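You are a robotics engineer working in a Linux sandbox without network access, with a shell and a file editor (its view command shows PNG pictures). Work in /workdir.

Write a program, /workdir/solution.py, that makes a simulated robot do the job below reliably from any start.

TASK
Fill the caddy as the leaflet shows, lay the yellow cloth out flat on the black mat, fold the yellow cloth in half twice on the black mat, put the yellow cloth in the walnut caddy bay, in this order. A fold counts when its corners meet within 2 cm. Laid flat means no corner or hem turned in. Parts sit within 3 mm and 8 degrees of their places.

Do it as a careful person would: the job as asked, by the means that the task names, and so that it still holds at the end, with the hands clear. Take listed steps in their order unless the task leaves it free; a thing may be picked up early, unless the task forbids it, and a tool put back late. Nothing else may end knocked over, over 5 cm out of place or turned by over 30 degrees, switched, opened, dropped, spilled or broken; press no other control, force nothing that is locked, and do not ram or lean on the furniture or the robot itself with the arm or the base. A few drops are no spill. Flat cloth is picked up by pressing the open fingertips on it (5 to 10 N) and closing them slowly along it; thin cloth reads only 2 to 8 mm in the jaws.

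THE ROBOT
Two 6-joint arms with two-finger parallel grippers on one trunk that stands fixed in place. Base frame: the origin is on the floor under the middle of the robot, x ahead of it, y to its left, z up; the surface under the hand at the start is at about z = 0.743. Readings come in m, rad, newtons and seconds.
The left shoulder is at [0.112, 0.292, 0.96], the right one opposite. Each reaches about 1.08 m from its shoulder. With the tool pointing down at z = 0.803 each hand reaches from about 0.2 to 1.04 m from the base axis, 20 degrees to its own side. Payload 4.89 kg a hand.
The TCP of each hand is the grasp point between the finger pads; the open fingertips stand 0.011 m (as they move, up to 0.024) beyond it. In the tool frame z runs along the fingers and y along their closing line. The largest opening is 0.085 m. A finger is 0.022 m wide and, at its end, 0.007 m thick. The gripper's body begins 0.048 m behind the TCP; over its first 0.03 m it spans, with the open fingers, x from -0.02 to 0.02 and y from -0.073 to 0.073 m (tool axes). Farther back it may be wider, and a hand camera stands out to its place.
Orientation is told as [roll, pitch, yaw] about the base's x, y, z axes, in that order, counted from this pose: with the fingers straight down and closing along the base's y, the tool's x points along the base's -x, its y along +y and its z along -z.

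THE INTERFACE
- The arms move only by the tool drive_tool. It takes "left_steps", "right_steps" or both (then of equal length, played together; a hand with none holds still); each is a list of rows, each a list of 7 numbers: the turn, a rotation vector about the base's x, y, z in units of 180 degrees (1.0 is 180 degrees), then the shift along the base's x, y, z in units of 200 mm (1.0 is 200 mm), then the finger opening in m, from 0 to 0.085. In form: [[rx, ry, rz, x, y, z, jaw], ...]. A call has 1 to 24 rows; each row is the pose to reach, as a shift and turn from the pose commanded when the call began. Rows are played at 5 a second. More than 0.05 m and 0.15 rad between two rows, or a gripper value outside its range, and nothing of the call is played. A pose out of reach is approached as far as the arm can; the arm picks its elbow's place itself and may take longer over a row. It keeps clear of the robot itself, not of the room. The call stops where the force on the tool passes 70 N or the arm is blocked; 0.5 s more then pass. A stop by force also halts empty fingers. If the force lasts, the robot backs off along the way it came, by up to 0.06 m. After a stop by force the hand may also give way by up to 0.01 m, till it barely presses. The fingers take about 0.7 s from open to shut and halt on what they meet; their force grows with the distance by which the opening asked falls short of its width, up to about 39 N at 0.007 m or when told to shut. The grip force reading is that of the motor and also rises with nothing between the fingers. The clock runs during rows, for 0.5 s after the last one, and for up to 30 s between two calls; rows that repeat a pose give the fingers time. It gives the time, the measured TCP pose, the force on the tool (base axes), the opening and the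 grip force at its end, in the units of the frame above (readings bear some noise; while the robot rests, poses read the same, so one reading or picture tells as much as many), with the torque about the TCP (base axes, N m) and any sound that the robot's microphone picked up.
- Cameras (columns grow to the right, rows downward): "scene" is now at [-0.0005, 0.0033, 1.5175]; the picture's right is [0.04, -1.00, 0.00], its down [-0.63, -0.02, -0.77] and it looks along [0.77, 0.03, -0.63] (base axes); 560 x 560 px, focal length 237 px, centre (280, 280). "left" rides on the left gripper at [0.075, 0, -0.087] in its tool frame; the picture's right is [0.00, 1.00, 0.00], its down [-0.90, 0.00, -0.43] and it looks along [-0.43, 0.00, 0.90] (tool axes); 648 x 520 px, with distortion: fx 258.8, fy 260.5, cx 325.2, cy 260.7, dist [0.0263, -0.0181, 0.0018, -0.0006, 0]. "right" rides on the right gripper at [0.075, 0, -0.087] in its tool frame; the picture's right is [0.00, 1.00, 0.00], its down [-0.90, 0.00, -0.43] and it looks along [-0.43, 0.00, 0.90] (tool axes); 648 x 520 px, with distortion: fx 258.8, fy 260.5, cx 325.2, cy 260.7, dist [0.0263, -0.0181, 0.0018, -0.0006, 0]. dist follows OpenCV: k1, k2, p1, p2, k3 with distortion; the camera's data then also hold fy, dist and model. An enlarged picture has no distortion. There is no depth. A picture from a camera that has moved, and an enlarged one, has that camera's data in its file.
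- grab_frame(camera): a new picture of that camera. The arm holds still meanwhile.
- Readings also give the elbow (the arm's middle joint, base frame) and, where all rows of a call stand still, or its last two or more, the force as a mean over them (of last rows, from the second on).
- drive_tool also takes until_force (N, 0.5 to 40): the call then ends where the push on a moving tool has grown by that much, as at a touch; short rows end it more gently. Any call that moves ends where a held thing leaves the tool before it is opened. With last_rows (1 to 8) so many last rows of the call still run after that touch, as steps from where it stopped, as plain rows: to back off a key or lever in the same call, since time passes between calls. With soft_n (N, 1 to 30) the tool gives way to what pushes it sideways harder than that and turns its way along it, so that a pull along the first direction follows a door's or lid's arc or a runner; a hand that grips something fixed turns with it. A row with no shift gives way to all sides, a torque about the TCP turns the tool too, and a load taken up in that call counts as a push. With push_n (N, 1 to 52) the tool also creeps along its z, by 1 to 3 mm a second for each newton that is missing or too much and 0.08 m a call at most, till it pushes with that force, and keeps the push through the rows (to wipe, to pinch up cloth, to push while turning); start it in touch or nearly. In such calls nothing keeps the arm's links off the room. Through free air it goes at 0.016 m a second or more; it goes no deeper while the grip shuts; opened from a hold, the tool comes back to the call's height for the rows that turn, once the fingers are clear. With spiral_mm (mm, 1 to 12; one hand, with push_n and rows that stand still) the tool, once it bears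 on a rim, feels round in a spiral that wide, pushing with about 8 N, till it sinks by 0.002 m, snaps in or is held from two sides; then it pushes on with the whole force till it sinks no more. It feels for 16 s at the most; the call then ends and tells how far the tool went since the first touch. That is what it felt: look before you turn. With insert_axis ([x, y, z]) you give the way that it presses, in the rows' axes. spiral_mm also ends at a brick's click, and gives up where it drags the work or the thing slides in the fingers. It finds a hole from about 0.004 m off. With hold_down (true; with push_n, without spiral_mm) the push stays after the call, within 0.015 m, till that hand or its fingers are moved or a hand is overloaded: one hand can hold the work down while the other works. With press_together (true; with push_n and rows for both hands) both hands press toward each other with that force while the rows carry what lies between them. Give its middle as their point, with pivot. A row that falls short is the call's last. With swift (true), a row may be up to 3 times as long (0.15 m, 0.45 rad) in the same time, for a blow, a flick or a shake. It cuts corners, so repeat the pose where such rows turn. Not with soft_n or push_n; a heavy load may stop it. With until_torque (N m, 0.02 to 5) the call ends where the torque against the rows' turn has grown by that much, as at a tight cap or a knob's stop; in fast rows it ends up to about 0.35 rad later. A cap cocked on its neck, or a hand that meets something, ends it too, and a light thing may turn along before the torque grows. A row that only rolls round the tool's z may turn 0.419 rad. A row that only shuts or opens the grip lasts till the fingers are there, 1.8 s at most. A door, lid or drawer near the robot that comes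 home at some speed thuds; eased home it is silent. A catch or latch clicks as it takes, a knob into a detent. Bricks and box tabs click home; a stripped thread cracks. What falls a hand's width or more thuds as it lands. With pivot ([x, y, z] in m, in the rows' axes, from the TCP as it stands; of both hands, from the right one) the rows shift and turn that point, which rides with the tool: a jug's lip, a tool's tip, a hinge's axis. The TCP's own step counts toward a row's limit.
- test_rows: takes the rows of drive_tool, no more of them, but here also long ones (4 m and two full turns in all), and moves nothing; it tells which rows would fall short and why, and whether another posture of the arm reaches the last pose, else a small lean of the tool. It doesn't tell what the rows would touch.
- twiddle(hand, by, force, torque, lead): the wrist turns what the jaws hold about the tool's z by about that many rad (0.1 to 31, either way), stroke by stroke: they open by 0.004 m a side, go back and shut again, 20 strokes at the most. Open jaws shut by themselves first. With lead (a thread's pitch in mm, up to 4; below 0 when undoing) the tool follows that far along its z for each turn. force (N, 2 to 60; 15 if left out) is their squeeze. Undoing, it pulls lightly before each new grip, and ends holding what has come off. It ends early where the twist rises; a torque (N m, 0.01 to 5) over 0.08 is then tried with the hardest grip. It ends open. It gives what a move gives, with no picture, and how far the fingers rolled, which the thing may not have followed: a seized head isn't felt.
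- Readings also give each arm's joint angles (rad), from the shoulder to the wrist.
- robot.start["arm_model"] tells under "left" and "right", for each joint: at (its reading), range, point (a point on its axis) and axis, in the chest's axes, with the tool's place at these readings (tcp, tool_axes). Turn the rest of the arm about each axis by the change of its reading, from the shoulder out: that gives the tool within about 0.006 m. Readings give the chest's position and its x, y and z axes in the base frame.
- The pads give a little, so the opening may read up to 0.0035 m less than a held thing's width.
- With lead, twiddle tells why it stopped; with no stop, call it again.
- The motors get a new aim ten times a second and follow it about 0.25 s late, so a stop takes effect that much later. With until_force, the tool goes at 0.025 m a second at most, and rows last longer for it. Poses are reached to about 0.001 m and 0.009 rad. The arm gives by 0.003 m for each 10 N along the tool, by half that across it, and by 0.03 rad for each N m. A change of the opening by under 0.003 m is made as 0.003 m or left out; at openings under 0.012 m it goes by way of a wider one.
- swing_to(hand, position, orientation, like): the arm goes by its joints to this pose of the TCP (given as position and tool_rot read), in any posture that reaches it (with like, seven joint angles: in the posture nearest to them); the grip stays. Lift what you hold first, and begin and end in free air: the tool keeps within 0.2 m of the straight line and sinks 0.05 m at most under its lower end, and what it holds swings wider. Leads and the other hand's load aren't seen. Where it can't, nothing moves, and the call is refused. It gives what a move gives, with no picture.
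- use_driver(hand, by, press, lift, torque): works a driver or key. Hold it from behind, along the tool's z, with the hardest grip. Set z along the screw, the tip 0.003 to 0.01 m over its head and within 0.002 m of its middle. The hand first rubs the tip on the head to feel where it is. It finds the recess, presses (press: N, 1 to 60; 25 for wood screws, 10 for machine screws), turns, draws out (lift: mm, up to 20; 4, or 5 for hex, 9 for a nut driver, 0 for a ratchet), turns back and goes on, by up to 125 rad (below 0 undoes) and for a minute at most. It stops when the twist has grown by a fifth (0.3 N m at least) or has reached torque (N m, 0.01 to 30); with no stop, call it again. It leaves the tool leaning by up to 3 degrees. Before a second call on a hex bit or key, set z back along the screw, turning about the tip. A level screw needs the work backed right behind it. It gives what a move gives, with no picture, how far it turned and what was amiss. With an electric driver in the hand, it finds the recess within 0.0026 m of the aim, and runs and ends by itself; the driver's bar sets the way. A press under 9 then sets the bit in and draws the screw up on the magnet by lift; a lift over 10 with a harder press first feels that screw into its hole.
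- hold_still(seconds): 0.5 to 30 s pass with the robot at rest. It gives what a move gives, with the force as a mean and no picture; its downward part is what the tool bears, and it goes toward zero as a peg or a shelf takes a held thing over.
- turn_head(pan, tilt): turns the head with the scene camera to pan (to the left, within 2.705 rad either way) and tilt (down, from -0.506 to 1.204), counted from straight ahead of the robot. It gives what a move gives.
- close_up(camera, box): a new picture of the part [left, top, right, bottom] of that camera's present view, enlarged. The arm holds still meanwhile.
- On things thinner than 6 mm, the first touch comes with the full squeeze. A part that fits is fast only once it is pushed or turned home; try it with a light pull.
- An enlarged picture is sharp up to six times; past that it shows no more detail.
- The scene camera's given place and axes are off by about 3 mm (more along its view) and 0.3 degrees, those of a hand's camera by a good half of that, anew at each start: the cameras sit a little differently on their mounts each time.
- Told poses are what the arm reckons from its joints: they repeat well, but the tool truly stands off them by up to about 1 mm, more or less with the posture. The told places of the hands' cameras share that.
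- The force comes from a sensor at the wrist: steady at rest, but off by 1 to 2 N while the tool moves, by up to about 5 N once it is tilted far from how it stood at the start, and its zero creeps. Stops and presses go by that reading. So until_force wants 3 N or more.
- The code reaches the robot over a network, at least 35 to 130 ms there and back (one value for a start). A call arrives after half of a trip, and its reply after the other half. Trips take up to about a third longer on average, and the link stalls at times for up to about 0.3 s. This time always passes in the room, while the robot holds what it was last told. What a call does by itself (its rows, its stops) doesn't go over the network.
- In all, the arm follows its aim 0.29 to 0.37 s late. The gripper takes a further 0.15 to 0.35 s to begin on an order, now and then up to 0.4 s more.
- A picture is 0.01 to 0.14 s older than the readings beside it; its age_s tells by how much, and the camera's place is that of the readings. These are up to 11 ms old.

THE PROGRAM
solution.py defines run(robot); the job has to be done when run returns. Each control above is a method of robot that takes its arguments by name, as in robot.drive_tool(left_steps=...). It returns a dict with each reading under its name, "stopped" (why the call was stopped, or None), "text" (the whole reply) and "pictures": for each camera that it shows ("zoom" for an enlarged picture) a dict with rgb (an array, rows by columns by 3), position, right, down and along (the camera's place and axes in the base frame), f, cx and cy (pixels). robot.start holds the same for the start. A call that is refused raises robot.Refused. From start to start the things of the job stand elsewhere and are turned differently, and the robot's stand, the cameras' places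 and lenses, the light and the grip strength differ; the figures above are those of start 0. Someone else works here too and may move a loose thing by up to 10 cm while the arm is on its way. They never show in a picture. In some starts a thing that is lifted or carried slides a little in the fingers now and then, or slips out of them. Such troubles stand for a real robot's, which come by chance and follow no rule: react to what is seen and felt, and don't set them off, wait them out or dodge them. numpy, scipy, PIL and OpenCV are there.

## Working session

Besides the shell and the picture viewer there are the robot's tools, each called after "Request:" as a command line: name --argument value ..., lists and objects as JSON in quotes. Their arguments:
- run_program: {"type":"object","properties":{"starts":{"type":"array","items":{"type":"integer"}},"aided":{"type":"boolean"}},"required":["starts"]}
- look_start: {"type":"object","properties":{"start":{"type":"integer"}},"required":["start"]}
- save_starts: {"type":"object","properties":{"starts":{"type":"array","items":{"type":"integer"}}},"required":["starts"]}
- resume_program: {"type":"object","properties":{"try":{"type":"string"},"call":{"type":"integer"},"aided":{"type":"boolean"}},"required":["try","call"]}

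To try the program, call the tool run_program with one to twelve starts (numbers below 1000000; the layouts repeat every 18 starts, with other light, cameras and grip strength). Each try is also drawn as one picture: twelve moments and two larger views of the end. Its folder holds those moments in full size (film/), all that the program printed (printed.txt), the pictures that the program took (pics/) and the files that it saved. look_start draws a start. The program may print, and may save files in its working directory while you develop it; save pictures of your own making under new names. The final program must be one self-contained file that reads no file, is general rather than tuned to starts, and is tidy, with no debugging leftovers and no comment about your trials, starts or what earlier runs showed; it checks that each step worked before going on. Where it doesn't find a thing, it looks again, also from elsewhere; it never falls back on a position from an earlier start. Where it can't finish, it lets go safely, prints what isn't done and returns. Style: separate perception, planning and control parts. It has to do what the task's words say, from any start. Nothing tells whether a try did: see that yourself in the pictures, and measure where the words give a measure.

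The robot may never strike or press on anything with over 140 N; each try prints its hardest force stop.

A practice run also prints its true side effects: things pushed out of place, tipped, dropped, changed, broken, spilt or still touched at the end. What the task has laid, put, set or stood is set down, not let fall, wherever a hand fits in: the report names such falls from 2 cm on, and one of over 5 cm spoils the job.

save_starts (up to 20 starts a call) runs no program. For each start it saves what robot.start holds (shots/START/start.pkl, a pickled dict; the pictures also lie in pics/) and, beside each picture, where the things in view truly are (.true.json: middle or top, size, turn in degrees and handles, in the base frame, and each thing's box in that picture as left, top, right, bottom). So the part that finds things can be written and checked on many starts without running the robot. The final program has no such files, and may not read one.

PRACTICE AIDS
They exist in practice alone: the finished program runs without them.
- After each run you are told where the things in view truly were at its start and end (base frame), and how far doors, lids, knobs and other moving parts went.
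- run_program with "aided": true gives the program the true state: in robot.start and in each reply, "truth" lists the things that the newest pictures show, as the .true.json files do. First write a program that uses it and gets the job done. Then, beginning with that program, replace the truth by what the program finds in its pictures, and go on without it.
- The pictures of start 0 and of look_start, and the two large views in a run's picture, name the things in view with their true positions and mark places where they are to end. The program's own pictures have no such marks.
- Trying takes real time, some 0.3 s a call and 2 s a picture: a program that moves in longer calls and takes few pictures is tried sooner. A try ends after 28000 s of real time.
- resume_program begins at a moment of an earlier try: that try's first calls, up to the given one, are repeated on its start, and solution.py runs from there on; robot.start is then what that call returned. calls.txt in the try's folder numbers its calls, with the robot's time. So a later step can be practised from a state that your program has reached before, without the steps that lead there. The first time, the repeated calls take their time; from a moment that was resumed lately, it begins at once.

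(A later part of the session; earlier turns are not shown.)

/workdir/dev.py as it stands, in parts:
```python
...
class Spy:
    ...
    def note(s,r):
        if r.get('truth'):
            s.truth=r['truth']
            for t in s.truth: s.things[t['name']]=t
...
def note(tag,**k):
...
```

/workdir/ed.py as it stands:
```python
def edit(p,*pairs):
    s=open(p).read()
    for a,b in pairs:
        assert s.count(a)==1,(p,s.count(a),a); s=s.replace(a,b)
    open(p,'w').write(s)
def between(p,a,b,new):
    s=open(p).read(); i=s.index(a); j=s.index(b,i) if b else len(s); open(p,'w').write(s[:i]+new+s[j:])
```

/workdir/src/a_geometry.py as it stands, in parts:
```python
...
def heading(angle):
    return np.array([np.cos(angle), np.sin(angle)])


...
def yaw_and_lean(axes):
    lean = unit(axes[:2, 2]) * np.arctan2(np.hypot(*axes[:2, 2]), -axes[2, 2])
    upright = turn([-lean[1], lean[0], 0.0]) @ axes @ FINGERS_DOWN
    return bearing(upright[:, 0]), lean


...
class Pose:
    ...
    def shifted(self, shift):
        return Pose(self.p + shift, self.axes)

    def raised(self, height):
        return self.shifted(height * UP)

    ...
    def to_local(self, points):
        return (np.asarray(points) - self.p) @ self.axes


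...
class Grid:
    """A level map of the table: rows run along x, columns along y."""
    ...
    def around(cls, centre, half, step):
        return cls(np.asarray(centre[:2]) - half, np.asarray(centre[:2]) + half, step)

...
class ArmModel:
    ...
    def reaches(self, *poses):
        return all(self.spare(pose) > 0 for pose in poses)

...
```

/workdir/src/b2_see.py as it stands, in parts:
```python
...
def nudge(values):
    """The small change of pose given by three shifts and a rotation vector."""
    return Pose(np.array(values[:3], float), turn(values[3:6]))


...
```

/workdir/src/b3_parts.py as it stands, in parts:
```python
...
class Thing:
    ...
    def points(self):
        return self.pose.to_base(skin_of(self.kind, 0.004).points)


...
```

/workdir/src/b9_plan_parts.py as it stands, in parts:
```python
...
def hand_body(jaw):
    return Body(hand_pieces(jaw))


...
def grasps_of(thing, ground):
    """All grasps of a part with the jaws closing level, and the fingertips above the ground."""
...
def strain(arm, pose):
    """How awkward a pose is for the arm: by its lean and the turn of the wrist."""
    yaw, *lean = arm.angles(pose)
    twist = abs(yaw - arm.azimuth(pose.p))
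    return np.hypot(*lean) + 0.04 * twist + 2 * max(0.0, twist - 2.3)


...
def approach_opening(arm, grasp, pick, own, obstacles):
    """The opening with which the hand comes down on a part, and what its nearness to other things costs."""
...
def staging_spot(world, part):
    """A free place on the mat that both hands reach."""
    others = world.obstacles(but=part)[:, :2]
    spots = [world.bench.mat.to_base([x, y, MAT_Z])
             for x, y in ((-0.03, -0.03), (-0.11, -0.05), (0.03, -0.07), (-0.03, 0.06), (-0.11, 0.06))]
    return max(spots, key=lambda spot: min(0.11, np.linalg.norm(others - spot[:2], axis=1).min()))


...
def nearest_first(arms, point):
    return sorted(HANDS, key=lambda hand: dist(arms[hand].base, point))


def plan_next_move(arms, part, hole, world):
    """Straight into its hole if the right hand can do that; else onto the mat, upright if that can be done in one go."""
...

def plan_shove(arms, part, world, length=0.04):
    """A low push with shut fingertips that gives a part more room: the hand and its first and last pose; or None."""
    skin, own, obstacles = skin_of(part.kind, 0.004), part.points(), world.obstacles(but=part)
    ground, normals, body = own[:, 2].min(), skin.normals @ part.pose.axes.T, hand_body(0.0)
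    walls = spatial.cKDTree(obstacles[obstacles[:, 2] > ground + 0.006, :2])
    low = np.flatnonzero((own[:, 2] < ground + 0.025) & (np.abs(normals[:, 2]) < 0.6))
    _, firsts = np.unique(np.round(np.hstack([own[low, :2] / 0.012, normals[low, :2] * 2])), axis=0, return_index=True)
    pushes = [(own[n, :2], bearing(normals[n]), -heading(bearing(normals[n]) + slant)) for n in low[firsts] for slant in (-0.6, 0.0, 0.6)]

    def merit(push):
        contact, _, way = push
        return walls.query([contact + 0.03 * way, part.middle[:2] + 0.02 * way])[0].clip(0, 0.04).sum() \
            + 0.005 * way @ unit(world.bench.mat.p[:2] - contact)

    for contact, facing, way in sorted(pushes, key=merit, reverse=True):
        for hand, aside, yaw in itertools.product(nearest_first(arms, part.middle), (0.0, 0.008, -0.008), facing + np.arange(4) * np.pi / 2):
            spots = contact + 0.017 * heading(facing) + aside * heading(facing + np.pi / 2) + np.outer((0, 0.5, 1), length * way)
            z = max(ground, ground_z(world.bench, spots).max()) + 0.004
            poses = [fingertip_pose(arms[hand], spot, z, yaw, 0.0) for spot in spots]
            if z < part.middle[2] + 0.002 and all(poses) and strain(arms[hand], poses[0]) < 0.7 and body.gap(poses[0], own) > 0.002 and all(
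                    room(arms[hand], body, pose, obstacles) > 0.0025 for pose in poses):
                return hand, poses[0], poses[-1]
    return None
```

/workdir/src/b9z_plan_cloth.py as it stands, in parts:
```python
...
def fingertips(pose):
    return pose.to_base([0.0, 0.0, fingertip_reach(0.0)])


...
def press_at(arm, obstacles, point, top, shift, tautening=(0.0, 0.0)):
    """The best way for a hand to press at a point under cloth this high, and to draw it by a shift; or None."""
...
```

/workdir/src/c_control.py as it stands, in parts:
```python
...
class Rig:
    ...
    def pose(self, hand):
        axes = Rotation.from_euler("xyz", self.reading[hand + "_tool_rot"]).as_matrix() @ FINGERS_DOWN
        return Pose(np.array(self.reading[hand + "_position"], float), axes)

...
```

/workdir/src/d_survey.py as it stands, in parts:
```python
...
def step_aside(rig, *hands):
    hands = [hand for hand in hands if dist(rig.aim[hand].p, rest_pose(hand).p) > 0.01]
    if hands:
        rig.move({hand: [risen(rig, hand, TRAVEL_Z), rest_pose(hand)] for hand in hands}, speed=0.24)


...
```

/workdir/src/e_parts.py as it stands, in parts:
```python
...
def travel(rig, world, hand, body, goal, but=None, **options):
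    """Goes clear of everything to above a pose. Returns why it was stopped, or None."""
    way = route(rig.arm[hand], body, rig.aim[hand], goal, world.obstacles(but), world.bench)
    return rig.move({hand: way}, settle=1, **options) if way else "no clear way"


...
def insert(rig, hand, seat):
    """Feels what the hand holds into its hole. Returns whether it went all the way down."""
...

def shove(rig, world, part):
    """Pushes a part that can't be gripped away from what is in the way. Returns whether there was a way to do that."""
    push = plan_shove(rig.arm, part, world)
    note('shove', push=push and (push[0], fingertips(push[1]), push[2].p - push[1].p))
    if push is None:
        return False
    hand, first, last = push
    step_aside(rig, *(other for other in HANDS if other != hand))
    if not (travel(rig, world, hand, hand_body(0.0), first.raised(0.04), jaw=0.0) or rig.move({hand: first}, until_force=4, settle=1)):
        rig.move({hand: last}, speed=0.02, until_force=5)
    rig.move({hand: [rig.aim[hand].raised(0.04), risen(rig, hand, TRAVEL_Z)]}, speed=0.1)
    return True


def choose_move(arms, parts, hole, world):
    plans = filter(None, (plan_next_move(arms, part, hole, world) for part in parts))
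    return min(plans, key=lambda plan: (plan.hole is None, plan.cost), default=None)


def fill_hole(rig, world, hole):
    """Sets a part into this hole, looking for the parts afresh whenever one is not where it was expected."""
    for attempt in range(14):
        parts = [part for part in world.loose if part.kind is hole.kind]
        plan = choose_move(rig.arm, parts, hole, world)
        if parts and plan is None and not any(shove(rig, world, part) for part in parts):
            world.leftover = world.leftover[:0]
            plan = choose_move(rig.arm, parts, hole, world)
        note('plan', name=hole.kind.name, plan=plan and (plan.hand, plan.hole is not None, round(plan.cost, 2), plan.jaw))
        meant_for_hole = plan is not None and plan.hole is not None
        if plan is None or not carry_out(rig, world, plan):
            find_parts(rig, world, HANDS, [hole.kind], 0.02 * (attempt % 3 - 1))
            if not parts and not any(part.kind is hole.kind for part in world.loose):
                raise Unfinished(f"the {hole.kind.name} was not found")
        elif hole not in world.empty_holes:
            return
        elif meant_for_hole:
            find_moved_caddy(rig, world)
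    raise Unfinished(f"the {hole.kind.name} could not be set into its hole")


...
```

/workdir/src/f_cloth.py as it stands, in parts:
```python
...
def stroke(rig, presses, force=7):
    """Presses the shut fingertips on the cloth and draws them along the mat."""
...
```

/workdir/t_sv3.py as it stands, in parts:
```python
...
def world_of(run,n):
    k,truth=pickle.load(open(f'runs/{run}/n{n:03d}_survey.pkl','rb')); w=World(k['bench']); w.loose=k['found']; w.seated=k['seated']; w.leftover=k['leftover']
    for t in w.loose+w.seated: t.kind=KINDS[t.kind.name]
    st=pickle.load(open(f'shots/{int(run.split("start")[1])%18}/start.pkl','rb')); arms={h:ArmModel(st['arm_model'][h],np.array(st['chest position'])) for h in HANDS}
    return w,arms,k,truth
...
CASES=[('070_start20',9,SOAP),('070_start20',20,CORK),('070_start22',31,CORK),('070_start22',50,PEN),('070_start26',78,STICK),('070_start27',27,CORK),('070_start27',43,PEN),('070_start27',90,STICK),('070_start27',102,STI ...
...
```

```bash
cd /workdir; cat src/b9z_plan_cloth.py src/b9zz_plan_fold.py
```

```text
# =============================================================================
# Planning: pinching and carrying the cloth
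# =============================================================================

PINCH_JAW = 0.042
CREASE_JAW = 0.039  # leaves the cloth room for one buckle only, midway between the fingers
HEM_DEPTH = 0.0445
LAY_LEAN = 0.5
HANG_Z = MAT_Z + CLOTH_SIDE - 0.01
FINGER_WIDTH, FINGER_THICKNESS = 0.022, 0.007


@dataclass
class Pinch:
    """Where to pinch the cloth up: the jaws close along closing, and the corner's diagonal runs along inward."""
    spot: np.ndarray
    closing: np.ndarray
    inward: np.ndarray
    ground: float
    top: float
    flaw: float
    jaw: float = PINCH_JAW


def footprints(spot, closing, jaw, margin):
    """Points under each of the two fingertips."""
    offsets = [[side * depth * closing + width * across(closing)
                for depth in (jaw / 2, jaw / 2 + FINGER_THICKNESS + margin)
                for width in (-FINGER_WIDTH / 2 - margin, 0.0, FINGER_WIDTH / 2 + margin)] for side in (-1, 1)]
    return np.asarray(spot)[..., None, None, :] + np.array(offsets)


def pinches_at(corner, relief, jaw=PINCH_JAW):
    """Pinches across either edge of a corner or along its diagonal, as near its tip as both fingertips are on cloth."""
    spots = Grid.around(corner.tip, 0.06, 0.0015).points(0.0)[..., :2].reshape(-1, 2)
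    pinches = []
    for closing, penalty in ((across(corner.edges[0]), 0.0), (-across(corner.edges[1]), 0.0), (corner.inward, 1.0)):
        covered = relief.at(relief.mask, footprints(spots, closing, jaw, 0.0015)).min((1, 2)) > 0.5
        if covered.any():
            depth = np.where(covered, np.linalg.norm(spots - corner.tip - closing * jaw / 2, axis=1), np.inf)
            spot = spots[np.argmin(depth)]
            under = footprints(spot, closing, jaw, 0.0)
            heights, grounds = relief.at(relief.height, under), relief.at(relief.ground, under)
            flaw = penalty + depth.min() / 0.02 + heights.mean(1).max() / 0.015 + np.ptp(grounds) / 0.002
            pinches.append(Pinch(spot, closing, corner.inward, grounds.max(), heights.max(), corner.flaw + flaw, jaw))
    return pinches


def pinches_across(hem, relief):
    """A pinch across a hem near each of its ends, where the cloth lies low under both fingertips; or None."""
    pinches, jaw = [], CREASE_JAW
    for end, along in zip(hem.ends, (hem.along, -hem.along)):
        insets = np.arange(0.008, 0.08, 0.001)
        spots = end + np.outer(insets, along) + hem.inward * HEM_DEPTH
        covered = relief.at(relief.mask, footprints(spots, hem.inward, jaw, 0.003)).min((1, 2)) > 0.5
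        under = footprints(spots, hem.inward, jaw, 0.0)
        heights, grounds = relief.at(relief.height, under), relief.at(relief.ground, under)
        flaws = np.where(covered, insets / 0.015 + np.maximum(heights.mean(2).max(1) - 0.005, 0) / 0.004, np.inf)
        best = np.argmin(flaws)
        if not covered[best]:
            return None
        diagonal = unit(hem.inward + along)
        pinches.append(Pinch(spots[best], hem.inward, diagonal, grounds[best].max(), heights[best].max(), flaws[best], jaw))
    return pinches


def fingertip_pose(arm, spot, z, yaw, jaw):
    """The pose with both fingertips down at a spot, leaning about the closing line as far as the reach asks."""
    side = heading(yaw) * np.sign(heading(yaw) @ heading(arm.azimuth(at_height(spot, z))))
    for lean in np.arange(0.0, 0.65, 0.05):
        axes = tool_axes(yaw, side * lean)
        pose = Pose(at_height(spot, z + FINGER_WIDTH / 2 * np.sin(lean)) - axes[:, 2] * fingertip_reach(jaw), axes)
        if arm.spare(pose) > 0.004 and arm.spare(pose.raised(0.04)) > 0.002:
            return pose
    return None


@dataclass
class Hold:
    """A hand's hold on the cloth: its pose at the pinch, and its yaw less the bearing of the corner's diagonal."""
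    hand: str
    pinch: Pinch
    pose: Pose
    twist: float
    cost: float


@dataclass
class Lay:
    """A plan to lay the cloth by two holds, ahead (way +1) or back (-1); slack where it has to be stretched first."""
    holds: dict
    way: int
    slack: bool
    cost: float

    def yaws(self, span):
        """The hands' yaws with which the corners held trail as they would lie."""
        return {hand: trailing(hand, self.way, np.pi / 4 if span < CLOTH_SIDE else 1.2) + hold.twist for hand, hold in self.holds.items()}


def holds_for(hand, arm, pinches, obstacles):
    """The ways in which a hand can make these pinches, the best first."""
    found = []
    for pinch, side in itertools.product(pinches, (-1, 1)):
        yaw = bearing(pinch.closing) + side * np.pi / 2
        pose = fingertip_pose(arm, pinch.spot, pinch.ground, yaw, pinch.jaw)
        if pose is not None and room(arm, hand_body(pinch.jaw), pose, obstacles) > 0.004:
            twist = yaw - bearing(pinch.inward)
            camera_inward = max(0.0, OUTWARD[hand] * np.sin(twist - OUTWARD[hand] * np.pi / 2))
            found.append(Hold(hand, pinch, pose, twist, pinch.flaw + 3 * strain(arm, pose) + 0.5 * camera_inward))
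    return sorted(found, key=lambda hold: hold.cost)


def trailing(hand, way, spread=np.pi / 4):
    """The bearing of a held corner's diagonal while the cloth is laid toward way (+1: ahead, -1: back) by both hands."""
    return bearing([-way * np.cos(spread), -OUTWARD[hand] * np.sin(spread)])


def pair_poses(arms, centre, line, span, z, yaws, lean=0.0):
    """Both hands a span apart with their fingertips at height z; line is the bearing from the right to the left one."""
    ahead = -across(heading(line))
    return {hand: over_fingertips(arms[hand], at_height(np.asarray(centre[:2]) + heading(line) * OUTWARD[hand] * span / 2, z),
                                  yaws[hand], ahead * lean) for hand in HANDS}


def over_fingertips(arm, tips, yaw, lean=(0.0, 0.0)):
    """The pose with the shut fingertips at this point, leaning away from the shoulder no more than the reach asks."""
    outward = heading(arm.azimuth(tips))
    frames = (tool_axes(yaw, lean + outward * extra) for extra in np.arange(0.0, 1.2, 0.04))
    poses = [Pose(tips - axes[:, 2] * fingertip_reach(0.0), axes) for axes in frames]
    return next((pose for pose in poses if arm.spare(pose) > 0.006), max(poses, key=arm.spare))


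def fingertips(pose):
    return pose.to_base([0.0, 0.0, fingertip_reach(0.0)])


@dataclass
class Step:
    """Hands that pass through their poses together. Jaws open at once and shut on the way; holding hands must end with cloth."""
    ways: dict
    jaws: dict = field(default_factory=dict)
    speed: float = 0.1
    settle: int = 0
    holding: tuple = ()


def stages_of(steps):
    """The {hand: (pose, jaw)} that steps pass through."""
    poses, jaws, stages = {}, dict.fromkeys(HANDS, 0.0), []
    for step in steps:
        jaws |= step.jaws
        for stage in zip(*step.ways.values()):
            poses |= zip(step.ways, stage)
            stages.append({hand: (poses[hand], jaws[hand]) for hand in HANDS})
    return stages


def laying(arms, mat, span, yaws, way, lean):
    """Draws the cloth that hangs from both hands down over the mat, so that it ends in one pleat along the edge held."""
    def ways(width, *stages):
        path = [pair_poses(arms, mat.to_base([way * x, max(0.0, span / 2 - 0.16), 0.0]), np.pi / 2, width, MAT_Z + z, yaws,
                           way * lean * share) for x, z, share in stages]
        return {hand: [poses[hand] for poses in path] for hand in HANDS}

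    return [Step(ways(span, (-0.17, 0.27, 0.0)), speed=0.15, settle=3, holding=HANDS),
            Step(ways(span + 0.003, (-0.15, 0.23, 0.0), (-0.035, 0.125, 0.4), (0.078, 0.055, 1.0)), speed=0.12, settle=1, holding=HANDS),
            Step(ways(span + 0.003, (0.074, 0.028, 1.0), (0.06, 0.01, 1.0)), speed=0.06, settle=1)]


def plan_laying(arms, start, plan, span, mat, obstacles):
    """The steps that lay the cloth from these poses, with the hands turned to suit it as far as they have room; or None."""
    present = {hand: yaw_and_lean(start[hand].axes)[0] for hand in HANDS}
    for yaws, lean in itertools.product((plan.yaws(span), present), (LAY_LEAN, 0.0)):
        steps = laying(arms, mat, span, yaws, plan.way, lean)
        if path_is_clear(arms, [start] + [{hand: stage[hand][0] for hand in HANDS} for stage in stages_of(steps)], obstacles):
            return steps
    return None


def raising_path(arms, poses, centre, z):
    """Brings two hands from these poses up and side by side, without pulling the cloth between them."""
    left, right = (fingertips(poses[hand])[:2] for hand in HANDS)
    line, span = bearing(left - right), dist(left, right)
    yaws = {hand: arms[hand].angles(poses[hand])[0] for hand in HANDS}
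    swing = wrap(np.pi / 2 - line)
    return [pair_poses(arms, (left + right) / 2 * (1 - share) + centre[:2] * share, line + swing * share, span - 0.003,
                       MAT_Z + 0.06 + (z - MAT_Z - 0.06) * height, {hand: yaws[hand] + swing * share for hand in HANDS})
            for share, height in ((0.0, 0.0), (0.15, 0.35), (0.4, 0.65), (0.7, 0.9), (1.0, 1.0))]


def path_is_clear(arms, path, obstacles):
    """Whether both hands can follow a path of pose pairs, clear of the things and each other, and without unwinding."""
    for before, poses in zip(path[:1] + path, path):
        if capsule_gap(*(arms[hand].capsules(poses[hand], 0.0) for hand in HANDS)) < ARM_GAP + 0.004:
            return False
        for hand, arm in arms.items():
            unwinds = abs(arm.angles(poses[hand])[0] - arm.angles(before[hand])[0]) > np.pi
            if unwinds or room(arm, hand_body(0.0), poses[hand], obstacles) < 0.004:
                return False
    return True


def first_clear(arms, plans, mat, obstacles):
    """The cheapest of these lays for which both hands have room all the way; or None."""
    for plan in sorted(plans, key=lambda plan: plan.cost)[:60]:
        poses = {hand: hold.pose for hand, hold in plan.holds.items()}
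        if capsule_gap(*(arms[hand].capsules(hold.pose, hold.pinch.jaw) for hand, hold in plan.holds.items())) > ARM_GAP + 0.004:
            path = [poses, *raising_path(arms, poses, mat.p, HANG_Z), pair_poses(arms, mat.p, np.pi / 2, 0.24, HANG_Z, plan.yaws(0.24))]
            if path_is_clear(arms, path, obstacles):
                return plan
    return None


def plan_corner_lay(arms, options, is_open, mat, obstacles):
    """The best lay by two of the holds in {hand: [Hold]}; or None."""
    plans = []
    for left, right, way in itertools.product(options[LEFT], options[RIGHT], (-1, 1)):
        line = fingertips(left.pose)[:2] - fingertips(right.pose)[:2]
        span, swing = np.linalg.norm(line), wrap(np.pi / 2 - bearing(line))
        if span < 0.1 or abs(swing) > 1.9:
            continue
        turns = [wrap(trailing(hold.hand, way) + hold.twist - yaw_and_lean(hold.pose.axes)[0] - swing) for hold in (left, right)]
        cost = left.cost + right.cost + 0.8 * abs(swing) + 1.2 * np.abs(turns).sum() + 60 * max(0.0, span - 0.27)
        if is_open:
            cost += 30 * max(0.0, 0.22 - span) + 1.5 * sum(abs(hold.pinch.closing @ unit(line)) for hold in (left, right))
        plans.append(Lay({LEFT: left, RIGHT: right}, way, True, cost))
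    return first_clear(arms, plans, mat, obstacles)


def plan_hem_lay(arms, relief, doubt, mat, obstacles):
    """The best lay by the ends of a hem, rather not the one that faces along doubt; or None."""
    plans = []
    for hem, way in itertools.product(find_hems(relief), (-1, 1)):
        pinches = pinches_across(hem, relief)
        swing = wrap(bearing([-way, 0.0]) - bearing(hem.inward))
        if pinches is None or abs(swing) > 1.9:
            continue
        holds = {}
        for hand, pinch in zip(HANDS, pinches[::-way]):
            yaw = -OUTWARD[hand] * np.pi / 2 - swing
            pose = fingertip_pose(arms[hand], pinch.spot, pinch.ground, yaw, pinch.jaw)
            if pose is not None and room(arms[hand], hand_body(pinch.jaw), pose, obstacles) > 0.004:
                cost = pinch.flaw + 2 * np.hypot(*yaw_and_lean(pose.axes)[1])
                holds[hand] = Hold(hand, pinch, pose, yaw - bearing(pinch.inward), cost)
        if len(holds) == 2 and dist(*(pinch.spot for pinch in pinches)) > 0.14:
            cost = sum(hold.cost for hold in holds.values()) + abs(CLOTH_SIDE - hem.length) / 0.007 + 4 * max(0.0, 1 - hem.share)
            cost += 0.6 * abs(swing) + 2 * max(0.0, -hem.inward @ doubt)
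            plans.append(Lay(holds, way, hem.length < CLOTH_SIDE - 0.02, cost))
    return first_clear(arms, plans, mat, obstacles)


def plan_opening(arms, relief, anchor, doubt, mat, obstacles):
    """The next step toward an open cloth: a lay, or else None and the single holds that could draw it out.

    anchor is a hold that a hand has already, if any.
    """
    is_open = anchor is None and relief.share > 0.42
    by_hem = plan_hem_lay(arms, relief, doubt, mat, obstacles) if is_open else None
    if by_hem and by_hem.cost < 8.0:
        return by_hem, []
    corners = [corner for corner in find_corners(relief) if anchor is None or dist(corner.tip, anchor.pose.p[:2]) > 0.15]
    pinches = [pinch for corner in corners[:5] for pinch in pinches_at(corner, relief)]
    singles = {hand: holds_for(hand, arms[hand], pinches, obstacles) for hand in HANDS if anchor is None or hand != anchor.hand}
    options = {hand: [hold for hold in found if hold.pinch.flaw < (10.0 if is_open else 6.5 if anchor else 5.0)]
               for hand, found in singles.items()}
    if anchor is not None:
        options[anchor.hand] = [anchor] if anchor.pinch.flaw < 5.0 else []
    plan = plan_corner_lay(arms, options, is_open, mat, obstacles) or by_hem
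    return plan, sorted(itertools.chain(*singles.values()), key=lambda hold: hold.cost)


@dataclass
class Press:
    """Shut fingertips pressed on the cloth at a pose, over cloth this high, and drawn along by a shift.

    The part of the shift that tautens the cloth comes first.
    """
    pose: Pose
    top: float
    shift: np.ndarray
    tautening: np.ndarray
    cost: float


def press_at(arm, obstacles, point, top, shift, tautening=(0.0, 0.0)):
    """The best way for a hand to press at a point under cloth this high, and to draw it by a shift; or None."""
    presses, shift = [], at_height(shift, 0.0)
    for yaw in bearing(shift) + np.arange(4) * np.pi / 2:
        ends = [fingertip_pose(arm, (point + share * shift)[:2], point[2], yaw, 0.0) for share in (0, 1)]
        if all(ends):
            share = int(strain(arm, ends[1]) > strain(arm, ends[0]))
            pose = ends[share].shifted(-share * shift)
            if all(room(arm, hand_body(0.0), pose.shifted(shift * k), obstacles) > 0.004 for k in (0, 1)):
                facing = abs(np.cos(yaw - bearing(shift))) + 0.3 * np.sin(yaw) * np.sign(arm.base[1])
                presses.append(Press(pose, top, shift, at_height(tautening, 0.0), 3 * strain(arm, pose) + 0.3 * facing))
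    return min(presses, key=lambda press: press.cost, default=None)


def press_near(arm, relief, obstacles, point, shift, tautening=(0.0, 0.0)):
    """The best way for a hand to press on the cloth just inside its edge near a point, and draw it by a shift; or None."""
    spots, way = Grid.around(point, 0.045, 0.002).points(0.0)[..., :2].reshape(-1, 2), unit(shift)
    under = footprints(spots, way, 0.0, 0.001)
    bites = relief.at(relief.mask, spots[:, None] + np.outer(np.arange(0.001, 0.06, 0.002), way)).sum(1) * 0.002
    tops = relief.at(cv2.dilate(relief.height, disc(2)), under).max((1, 2))
    costs = np.abs(bites - 0.013) / 0.008 + np.linalg.norm(spots - point, axis=1) / 0.02 + tops / 0.012
    costs[relief.at(relief.mask, under).min((1, 2)) < 0.5] = np.inf
    best = np.argmin(costs)
    foot = at_height(spots[best], relief.at(relief.ground, spots[best]))
    press = press_at(arm, obstacles, foot, tops[best], shift, tautening) if np.isfinite(costs[best]) else None
    return press and replace(press, cost=press.cost + costs[best])


def plan_presses(arms, relief, choices, obstacles):
    """The best way for both hands to make one of these choices, each a cost and two (point, shift) pairs; or None."""
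    plans = []
    for (cost, *jobs), hands in itertools.product(choices, (HANDS, HANDS[::-1])):
        presses = {hand: press_near(arms[hand], relief, obstacles, *job) for hand, job in zip(hands, jobs)}
        if all(presses.values()) and all(
                capsule_gap(*(arms[hand].capsules(press.pose.shifted(press.shift * share), 0.0) for hand, press in presses.items())) > 0.02
                for share in (0, 1)):
            plans.append((cost + sum(press.cost for press in presses.values()), presses))
    return min(plans, key=lambda plan: plan[0], default=(0, None))[1]


def plan_stroke(arms, relief, square, obstacles):
    """Presses that draw out the side of the cloth that falls shortest, or one place of it against a hold."""
    side = np.argmax(np.sort(square.gaps, axis=1)[:, 14:].mean(1))
    ends, outward = [side, (side + 1) % 4], square.outward(side)
    lacks = square.corners - square.tips
    middle = square.gaps[side, 10:31].max()
    if min(lacks[ends] @ outward) > 0.015:
        jobs = []
        for k, sideways in zip(ends, (-across(outward), across(outward))):
            tautening = sideways * (max(0.0, lacks[k] @ sideways) + 0.004)
            shift = outward * (lacks[k] @ outward + 0.012) + tautening + 0.003 * sideways
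            jobs.append((square.tips[k] - 0.024 * sideways, shift, tautening))
        presses = plan_presses(arms, relief, [(0.0, *jobs)], obstacles)
        if presses:
            return presses
    worst = np.argmax(np.linalg.norm(lacks, axis=1))
    point, lack = square.tips[worst], lacks[worst]
    if middle > np.linalg.norm(lack):
        goal = np.linspace(*square.corners[ends], 41)[10 + np.argmax(square.gaps[side, 10:31])]
        point, lack = goal - outward * middle, outward * middle
    holds = (square.tips + np.roll(square.tips, 1, 0)) / 2
    choices = [(8 * (1 + unit(hold - point) @ unit(lack)), (point, lack + 0.006 * unit(lack)), (hold, 0.001 * unit(hold - point)))
               for hold in (*square.tips, *holds) if unit(hold - point) @ unit(lack) < -0.5 and dist(hold, point) > 0.18]
    return plan_presses(arms, relief, choices, obstacles)


def plan_centring(arms, relief, square, mat, obstacles):
    """Presses that draw the flat cloth to the middle of the mat by its two leading corners."""
    shift = mat.p[:2] - square.pose.p[:2]
    choices = [(-8 * square.outward(side) @ unit(shift), *((square.tips[k], shift) for k in (side, (side + 1) % 4)))
               for side in range(4) if square.outward(side) @ unit(shift) > 0.3]
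    return plan_presses(arms, relief, choices, obstacles)


# =============================================================================
# Planning: folding the cloth and drawing it into the bay
# =============================================================================
# The folds are planned in a level frame whose origin lies between the fingertips as the first fold ends. Its x runs
# from the crease to the open edge and its y to the left.

HEM_INSET = 0.014
HALF_SPAN = CLOTH_SIDE / 2 - HEM_INSET
HALVED = np.array([[0.133, CLOTH_SIDE / 2 + 0.002], [0.133, -CLOTH_SIDE / 2 - 0.002]])
CREASE_GRIP, CORNER_GRIP = np.array([0.004, 0.02 - HALF_SPAN]), np.array([-0.013, 0.02])
FOLD_SITES = ((-0.12, 0.025), (-0.14, 0.022), (-0.158, 0.015), (-0.095, 0.025), (-0.07, 0.028), (-0.04, 0.028), (-0.025, 0.028))
SCOOP_GAP = 0.002


def tips_at(xy, z, axes, jaw=0.0):
    """The pose with the fingertips so high over a point of the mat."""
    return Pose(at_height(xy, MAT_Z + z) - axes[:, 2] * fingertip_reach(jaw), axes)


def scoop_at(xy, z, axes, jaw):
    """The pose of a leaning hand with the edge of its lower pad over a point, and that finger so high over the mat."""
    side, reach = -np.sign(axes[2, 1]), fingertip_reach(jaw)
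    drop = min((axes @ [x * FINGER_WIDTH / 2, side * (jaw / 2 + FINGER_THICKNESS), reach])[2] for x in (-1, 1))
    return Pose(at_height(xy - (axes @ [0.0, side * jaw / 2, reach])[:2], MAT_Z + z - drop), axes)


def within_reach(arm, pose):
    """The pose leaned about its fingertips, away from the shoulder, as far as the reach asks."""
    return pose if arm.spare(pose) > 0.006 else over_fingertips(arm, fingertips(pose), *yaw_and_lean(pose.axes))


def placed(steps, frame, arms):
    """Steps given in a frame, in the base frame."""
    return [replace(step, ways={hand: [within_reach(arms[hand], frame @ pose) for pose in way] for hand, way in step.ways.items()})
            for step in steps]


def halving():
    """Lets the cloth hang doubled from the middles of its side hems, lays it down toward the robot, and lifts it again."""
    def ways(*stages):
        return {hand: [tips_at((x, OUTWARD[hand] * HALF_SPAN), z, tool_axes(-OUTWARD[hand] * np.pi / 2, (lean, 0.0)))
                       for x, z, lean in stages] for hand in HANDS}

    return [Step(ways((0.225, 0.17, 0.0)), settle=2, holding=HANDS),
            Step(ways((0.21, 0.14, 0.1), (0.13, 0.105, 0.3), (0.06, 0.06, 0.55), (0.0, 0.016, 0.8)), settle=1, holding=HANDS),
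            Step(ways((0.08, 0.1, 0.4)), holding=HANDS)]


def taking_hem(corner):
    """Takes both layers of the halved cloth's right-hand hem, at the crease and near the open corner at this place.

    The right hand lifts the crease for the left one to take it over. The left one then lifts the hem, so that the right
    hand can get a finger under both layers and follow them to their corner.
    """
    straight, mirrored, sideways = tool_axes(-np.pi / 2, (0.8, 0.0)), tool_axes(np.pi / 2, (0.8, 0.0)), tool_axes(0.0, (0.0, 0.7))
    fanned = turn(-0.8 * straight[:, 1] * np.sign(straight[2, 1])) @ straight
    lifted = tips_at((0.002, -HALF_SPAN), 0.028, mirrored)
    backed = lifted.shifted(-0.045 * mirrored[:, 2])
    raised = tips_at(CREASE_GRIP + (0.011, 0.0), 0.05, straight)
    entry, grip = np.array([0.054, corner[1]]), corner + CORNER_GRIP
    return [
        Step({}, {LEFT: 0.02}, settle=3),
        Step({LEFT: [tips_at((-0.04, HALF_SPAN), 0.024, straight)], RIGHT: [lifted]}, holding=(RIGHT,)),
        Step({LEFT: [scoop_at(CREASE_GRIP + (-0.049, 0.036), 0.004, fanned, 0.03)]}, {LEFT: 0.03}, 0.15, 1),
        Step({LEFT: [scoop_at(CREASE_GRIP + (0.0, 0.016), SCOOP_GAP, fanned, 0.03)]}, speed=0.06, settle=1),
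        Step({}, {RIGHT: 0.02}, settle=3),
        Step({RIGHT: [backed]}),
        Step({RIGHT: [backed.shifted(np.array([0.0, -0.06, 0.05])), scoop_at(entry - (0.0, 0.07), 0.06, sideways, 0.04)]},
             {RIGHT: 0.04}, 0.22),
        Step({LEFT: [scoop_at(CREASE_GRIP, SCOOP_GAP, straight, 0.03)]}, speed=0.06, settle=1),
        Step({LEFT: [tips_at(CREASE_GRIP, 0.012, straight)]}, {LEFT: 0.0}, settle=2, holding=(LEFT,)),
        Step({LEFT: [raised], RIGHT: [scoop_at(entry - (0.0, 0.025), 0.03, sideways, 0.04)]}, speed=0.08, settle=1, holding=(LEFT,)),
        Step({RIGHT: [scoop_at(entry - (0.0, 0.008), SCOOP_GAP + 0.001, sideways, 0.04),
                      scoop_at(entry + (0.0, 0.022), SCOOP_GAP, sideways, 0.04)]}, speed=0.05, settle=1),
        Step({LEFT: [raised, tips_at(CREASE_GRIP, 0.02, straight)],
              RIGHT: [scoop_at(grip - (back, 0.0), SCOOP_GAP, sideways, 0.04) for back in (0.03, 0.0)]}, speed=0.05, settle=1),
        Step({RIGHT: [tips_at(grip, 0.012, sideways)]}, {RIGHT: 0.0}, settle=2, holding=HANDS),
    ]


def turning_over(corners):
    """Turns the hem held over like a page, till the right of these two open corners lies on the left one.

    The first step ends with the hem in the air and the left corner in the right hand's view.
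    """
    def arc(start, end, height, angle):
        return start + (end - start) * (1 - np.cos(angle)) / 2, 0.018 + height * dist(start, end) / 2 * np.sin(angle)

    crease_end = CREASE_GRIP * (1, 0) + corners[0] - (HALVED[0, 0], 0.042)
    corner_end = corners[0] + (CORNER_GRIP[0], -0.038)
    angles = np.linspace(0, np.pi, 13)[1:]
    left = [tips_at(*arc(CREASE_GRIP, crease_end, 0.85, angle), tool_axes(angle - np.pi / 2, (0.8 + 0.45 * np.sin(angle), 0.0)))
            for angle in angles]
    right = [tips_at(*arc(corners[1] + CORNER_GRIP, corner_end, 0.9, angle), tool_axes(0.0, (0.0, max(0.0, 0.7 * (1 - angle / 1.9)))))
             for angle in angles]
    return [
        Step({LEFT: left[:8], RIGHT: right[:8]}, speed=0.08, settle=1, holding=HANDS),
        Step({LEFT: left[8:], RIGHT: right[8:]}, speed=0.08, settle=1, holding=HANDS),
        Step({RIGHT: [right[-1].shifted(np.array([0.0, 0.02, 0.0]))]}, {LEFT: 0.02, RIGHT: 0.04}, 0.035, 1),
        Step({LEFT: [left[-1].shifted(np.array([-0.04, 0.0, 0.008]))], RIGHT: [right[-1].shifted(np.array([0.0, 0.02, 0.03]))]}, speed=0.06),
    ]


def fold_frames(arms, mat, obstacles):
    """The frames in which both folds can be made clear of the things, each with its stages, the handiest first."""
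    found, script = [], halving()[:2] + taking_hem(HALVED[1]) + turning_over(HALVED)
    for site in FOLD_SITES:
        frame = mat @ level_pose(*site, 0.0)
        stages = stages_of(placed(script, frame, arms))
        if all(room(arms[hand], hand_body(jaw), pose, obstacles, girth=0.055) > 0.002
               for stage in stages for hand, (pose, jaw) in stage.items()) and all(
                capsule_gap(*(arms[hand].capsules(*stage[hand]) for hand in HANDS)) > 0.004 for stage in stages):
            leaning = max(dist(stage[hand][0].axes[:, 2], frame.axes @ wanted[hand][0].axes[:, 2])
                          for stage, wanted in zip(stages, stages_of(script)) for hand in HANDS)
            found.append((round(leaning, 2), frame, stages))
    return [option[1:] for option in sorted(found, key=lambda option: option[0])]


def plan_halving_holds(arms, corners, obstacles):
    """Holds on the middles of the two hems of the flat cloth that face the most to the left and the right; or None."""
    middles = (corners + np.roll(corners, -1, 0)) / 2
    for side in np.argsort(-middles[:, 1])[:2]:
        holds = []
        for hand, hem in zip(HANDS, (side, (side + 2) % 4)):
            inward = unit(corners.mean(0) - middles[hem])
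            pinch = Pinch(middles[hem] + HEM_INSET * inward, across(inward), inward, MAT_Z, 0.004, 0.0, CREASE_JAW)
            pose = fingertip_pose(arms[hand], pinch.spot, MAT_Z, bearing(inward), pinch.jaw)
            if pose is not None and room(arms[hand], hand_body(pinch.jaw), pose, obstacles) > 0.004:
                holds.append(Hold(hand, pinch, pose, 0.0, 0.0))
        if len(holds) == 2:
            return holds
    return None


def drawing_in(grip, yaw, caddy):
    """Draws the folded cloth by its crease, gripped at a point with this yaw, low over the rim and down into the bay."""
    bay, final = caddy.to_base([*BAY_CENTRE, 0.0])[:2], bearing(caddy.axes[:, 0])
    away, side = heading(yaw - np.pi / 2), heading(final + np.pi / 2)

    def over_bay(*stages):
        return {RIGHT: [tips_at(bay + y * side, z, tool_axes(final)) for y, z in stages]}

    start = [tips_at(grip + shift * away, z, tool_axes(yaw)) for shift, z in ((0.002, 0.012), (0.03, 0.02))]
    return [Step({RIGHT: start + over_bay((0.21, 0.02), (0.15, 0.062))[RIGHT]}, speed=0.07, settle=1, holding=(RIGHT,)),
            Step(over_bay((0.08, 0.062), (0.04, 0.04), (0.0, 0.025), (-0.052, 0.018)), speed=0.07, settle=1, holding=(RIGHT,)),
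            Step(over_bay((-0.068, 0.018)), {RIGHT: 0.032}, 0.03, 1),
            Step(over_bay((-0.068, 0.12)))]


def plan_smoothing(arm, stack, goal, obstacles):
    """A press that draws the corner of the stack's topmost layer to a goal; or None."""
    top = stack.outer - 0.012 if stack.top is None else stack.top
    spot = stack.pose.to_base([*np.minimum(top, stack.outer) - 0.02, stack.ground + 0.004])
    return press_at(arm, obstacles, spot, 0.02, goal[:2] - stack.pose.to_base([*top, 0.0])[:2])


def smoothing_goal(stack, caddy):
    """Where to draw the topmost layer's corner: on the mat to the others; in the bay to its walls, which stop the others."""
    if is_in_bay(stack.corners, caddy):
        return caddy.to_base([*np.add(BAY_CENTRE, np.array(BAY_SIZE) / 2) - (0.004, 0.007), 0.0])
    return stack.pose.to_base([*stack.outer - (0.002, 0.004), 0.0])
```

```bash
cd /workdir; cp -r src src_bak_1740; cat > /tmp/e1.py <<'EOF'
import sys; sys.path.insert(0,'/workdir')
from ed import *
between('src/b9_plan_parts.py','def plan_shove(',None,'''def plan_nudges(arms, part, world):
    """Presses on top of a part that draw it to where it has more room or is nearer, each with its hand, the best first."""
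    own, obstacles = part.points(), world.obstacles(but=part)
    top, middle = own[:, 2].max(), part.middle[:2]
    walls = spatial.cKDTree(obstacles[obstacles[:, 2] > own[:, 2].min() + 0.006, :2])
    spots = Grid.around(middle, 0.048, 0.004).points(top).reshape(-1, 3)
    spots = spots[spatial.cKDTree(own[own[:, 2] > top - 0.002, :2]).query(spots[:, :2])[0] < 0.004]
    spots = spots[np.argsort(0.5 * np.linalg.norm(spots[:, :2] - middle, axis=1) - walls.query(spots[:, :2])[0].clip(0, 0.02))]
    home = staging_spot(world, part)[:2] - middle

    def merit(shift):
        first, *later = (walls.query(own[::3, :2] + share * shift)[0].min() for share in np.linspace(0, 1, 9))
        if min(later) < min(first, 0.01) - 0.0015:
            return -np.inf
        return min(later[-1], 0.035) + 0.3 * shift @ home - 0.06 * np.linalg.norm(shift)

    shifts = [(merit(shift), shift) for shift in (length * heading(angle) for length in (0.025, 0.045, 0.08)
                                                  for angle in np.radians(np.arange(0, 360, 30)))]
    for worth, shift in sorted(shifts, key=lambda option: -option[0])[:12]:
        presses = ((hand, press_at(arms[hand], obstacles, spot, 0.01, shift))
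                   for spot in spots[:12:3] for hand in nearest_first(arms, part.middle))
        yield from itertools.islice((option for option in presses if option[1]), int(np.isfinite(worth)))
''')
between('src/e_parts.py','def shove(','def choose_move(','''def nudge(rig, world, part, attempt):
    """Draws a part that can't be gripped away from what is in the way. Returns whether there was a way to do that."""
    options = list(itertools.islice(plan_nudges(rig.arm, part, world), 1 + attempt // 3))
    if not options:
        return False
    hand, press = options[-1]
    note('nudge', hand=hand, at=fingertips(press.pose), shift=press.shift)
    step_aside(rig, *(other for other in HANDS if other != hand))
    if not travel(rig, world, hand, hand_body(0.0), press.pose.raised(0.04), jaw=0.0):
        stroke(rig, {hand: press}, force=4)
    return True


''')
edit('src/e_parts.py',("not any(shove(rig, world, part) for part in parts)","not any(nudge(rig, world, part, attempt) for part in parts)"))
EOF
python3 /tmp/e1.py; cat > t_nu.py <<'EOF'
from t_sv3 import *
for run,n,kind in CASES:
    w,arms,k,truth=world_of(run,n)
    part=min([t for t in w.loose if t.kind is kind],key=lambda t:t.middle[1])
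    hole=next(h for h in HOLES if h.kind is kind)
    t0=time.time(); o=list(itertools.islice(plan_nudges(arms,part,w),3)); t1=time.time()-t0
    print(run,n,kind.name,'T' if part.tumbled else '','axis',part.pose.axes[:,2].round(2),'caddy',w.bench.caddy.to_local(part.middle).round(3),'plan',bool(plan_next_move(arms,part,hole,w)),f'{t1:.1f}s')
    for h,p in o:
        old=part.pose; part.pose=old.shifted(p.shift); ok=bool(plan_next_move(arms,part,hole,w)); part.pose=old
        print('    ',h,((fingertips(p.pose)-part.middle)*1000).round(),(p.shift[:2]*1000).round(),'lean',np.hypot(*yaw_and_lean(p.pose.axes)[1]).round(2),'then plan',ok)
EOF
python3 t_nu.py
```

```text
070_start20 9 soap bottle  axis [0.15 0.99 0.  ] caddy [0.191 0.546 0.754] plan False 0.8s
     left [-4.  4. 14.] [-40. -69.] lean 0.0 then plan True
     left [-4.  4. 14.] [-69. -40.] lean 0.0 then plan True
     left [-4.  4. 14.] [-39. -23.] lean 0.0 then plan True
070_start20 11 cork block  axis [-0.41  0.91  0.  ] caddy [0.033 0.609 0.751] plan False 0.8s
     left [ 0.  0. 11.] [ -0. -80.] lean 0.0 then plan True
     left [ 0.  0. 11.] [ -0. -45.] lean 0.0 then plan True
     left [ 0.  0. 11.] [-23. -39.] lean 0.0 then plan True
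070_start22 31 cork block  axis [-1.   -0.02 -0.  ] caddy [ 0.012 -0.075  0.757] plan False 0.3s
     right [ 0.  0. 11.] [-40.  69.] lean 0.0 then plan True
     right [ 0.  0. 11.] [-69.  40.] lean 0.0 then plan True
     right [ 0.  0. 11.] [-22.  39.] lean 0.0 then plan True
070_start22 50 pen T axis [ 0.7  -0.72  0.01] caddy [-0.056 -0.106  0.753] plan False 0.2s
     right [-16.  24.   7.] [ 0. 80.] lean 0.0 then plan True
     right [-16.  24.   7.] [-40.  69.] lean 0.0 then plan True
     right [-16.  24.   7.] [40. 69.] lean 0.0 then plan True
070_start26 78 filler stick  axis [-0.01  1.    0.  ] caddy [-0.233  0.338  0.746] plan True 0.4s
     right [0. 0. 6.] [80.  0.] lean 0.0 then plan True
     right [0. 0. 6.] [45.  0.] lean 0.0 then plan True
     right [0. 0. 6.] [ 69. -40.] lean 0.0 then plan True
070_start27 27 cork block  axis [-1.   -0.02 -0.  ] caddy [-0.086 -0.065  0.757] plan False 0.7s
     right [ 0.  0. 11.] [ 0. 80.] lean 0.0 then plan True
     right [ 0.  0. 11.] [40. 69.] lean 0.0 then plan True
     right [ 0.  0. 11.] [ 0. 45.] lean 0.0 then plan True
070_start27 43 pen  axis [-0.1  -0.99  0.  ] caddy [0.152 0.589 0.746] plan False 0.6s
     left [0. 0. 8.] [ -0. -80.] lean 0.05 then plan False
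     left [0. 0. 8.] [ 13. -22.] lean 0.05 then plan False
     left [0. 0. 9.] [ 23. -39.] lean 0.15 then plan False
070_start27 90 filler stick T axis [-0.06 -0.72  0.69] caddy [-0.052 -0.026  0.767] plan False 0.6s
     right [  8. -12.  21.] [40. 69.] lean 0.0 then plan True
     right [  8. -12.  21.] [-40.  69.] lean 0.0 then plan True
     right [  8. -12.  21.] [23. 39.] lean 0.0 then plan True
070_start27 102 filler stick  axis [-0.98  0.18  0.  ] caddy [0.012 0.126 0.746] plan False 0.3s
     right [0. 4. 6.] [ 0. 45.] lean 0.0 then plan True
     right [0. 4. 6.] [-22.  39.] lean 0.0 then plan True
     right [0. 4. 6.] [ 0. 80.] lean 0.0 then plan True
```

```bash
cd /workdir; cat > /tmp/t.py <<'EOF'
import sys; sys.path.insert(0,'/workdir')
from t_sv3 import *
w,arms,k,truth=world_of('070_start27',43)
for t in w.loose: print(t.kind.name,t.middle.round(3),t.pose.axes[:,2].round(2))
print(w.bench.leaflet.p, w.bench.mat.p, len(w.leftover), w.leftover.min(0), w.leftover.max(0))
part=[t for t in w.loose if t.kind is PEN][0]
hole=next(h for h in HOLES if h.kind is PEN)
obs=w.obstacles(but=part); own=part.points()
for sh in ((0,0),(0,-0.08)):
  part.pose=part.pose.shifted(np.array([*sh,0])); own=part.points()
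  for h in HANDS:
    n=0;r=0;ok=0; best=9
    for g in grasps_of(part,own[:,2].min()):
        n+=1; pick=g.on(part.pose)
        if arms[h].reaches(pick,pick.raised(0.11)):
            r+=1; j,p=approach_opening(arms[h],g,pick,own,obs); ok+=np.isfinite(p); best=min(best,strain(arms[h],pick)+p)
    print(sh,h,n,r,ok,best)
EOF
python3 /tmp/t.py
```

```text
pen holder [0.951 0.439 0.752] [0. 0. 1.]
applicator [0.86  0.35  0.765] [0. 0. 1.]
wax tin [0.835 0.245 0.758] [0. 0. 1.]
pen [0.959 0.283 0.746] [-0.1  -0.99  0.  ]
filler stick [0.772 0.278 0.766] [0. 0. 1.]
filler stick [0.903 0.287 0.766] [0. 0. 1.]
filler stick [0.916 0.251 0.766] [0. 0. 1.]
[1.1641 0.0008 0.    ] [0.8121 0.0148 0.    ] 2156 [ 0.6259 -0.3973  0.745 ] [0.9699 0.4667 0.829 ]
(0, 0) left 48 0 0 9
(0, 0) right 48 0 0 9
(0, -0.08) left 48 0 0 9
(0, -0.08) right 48 0 0 9
```

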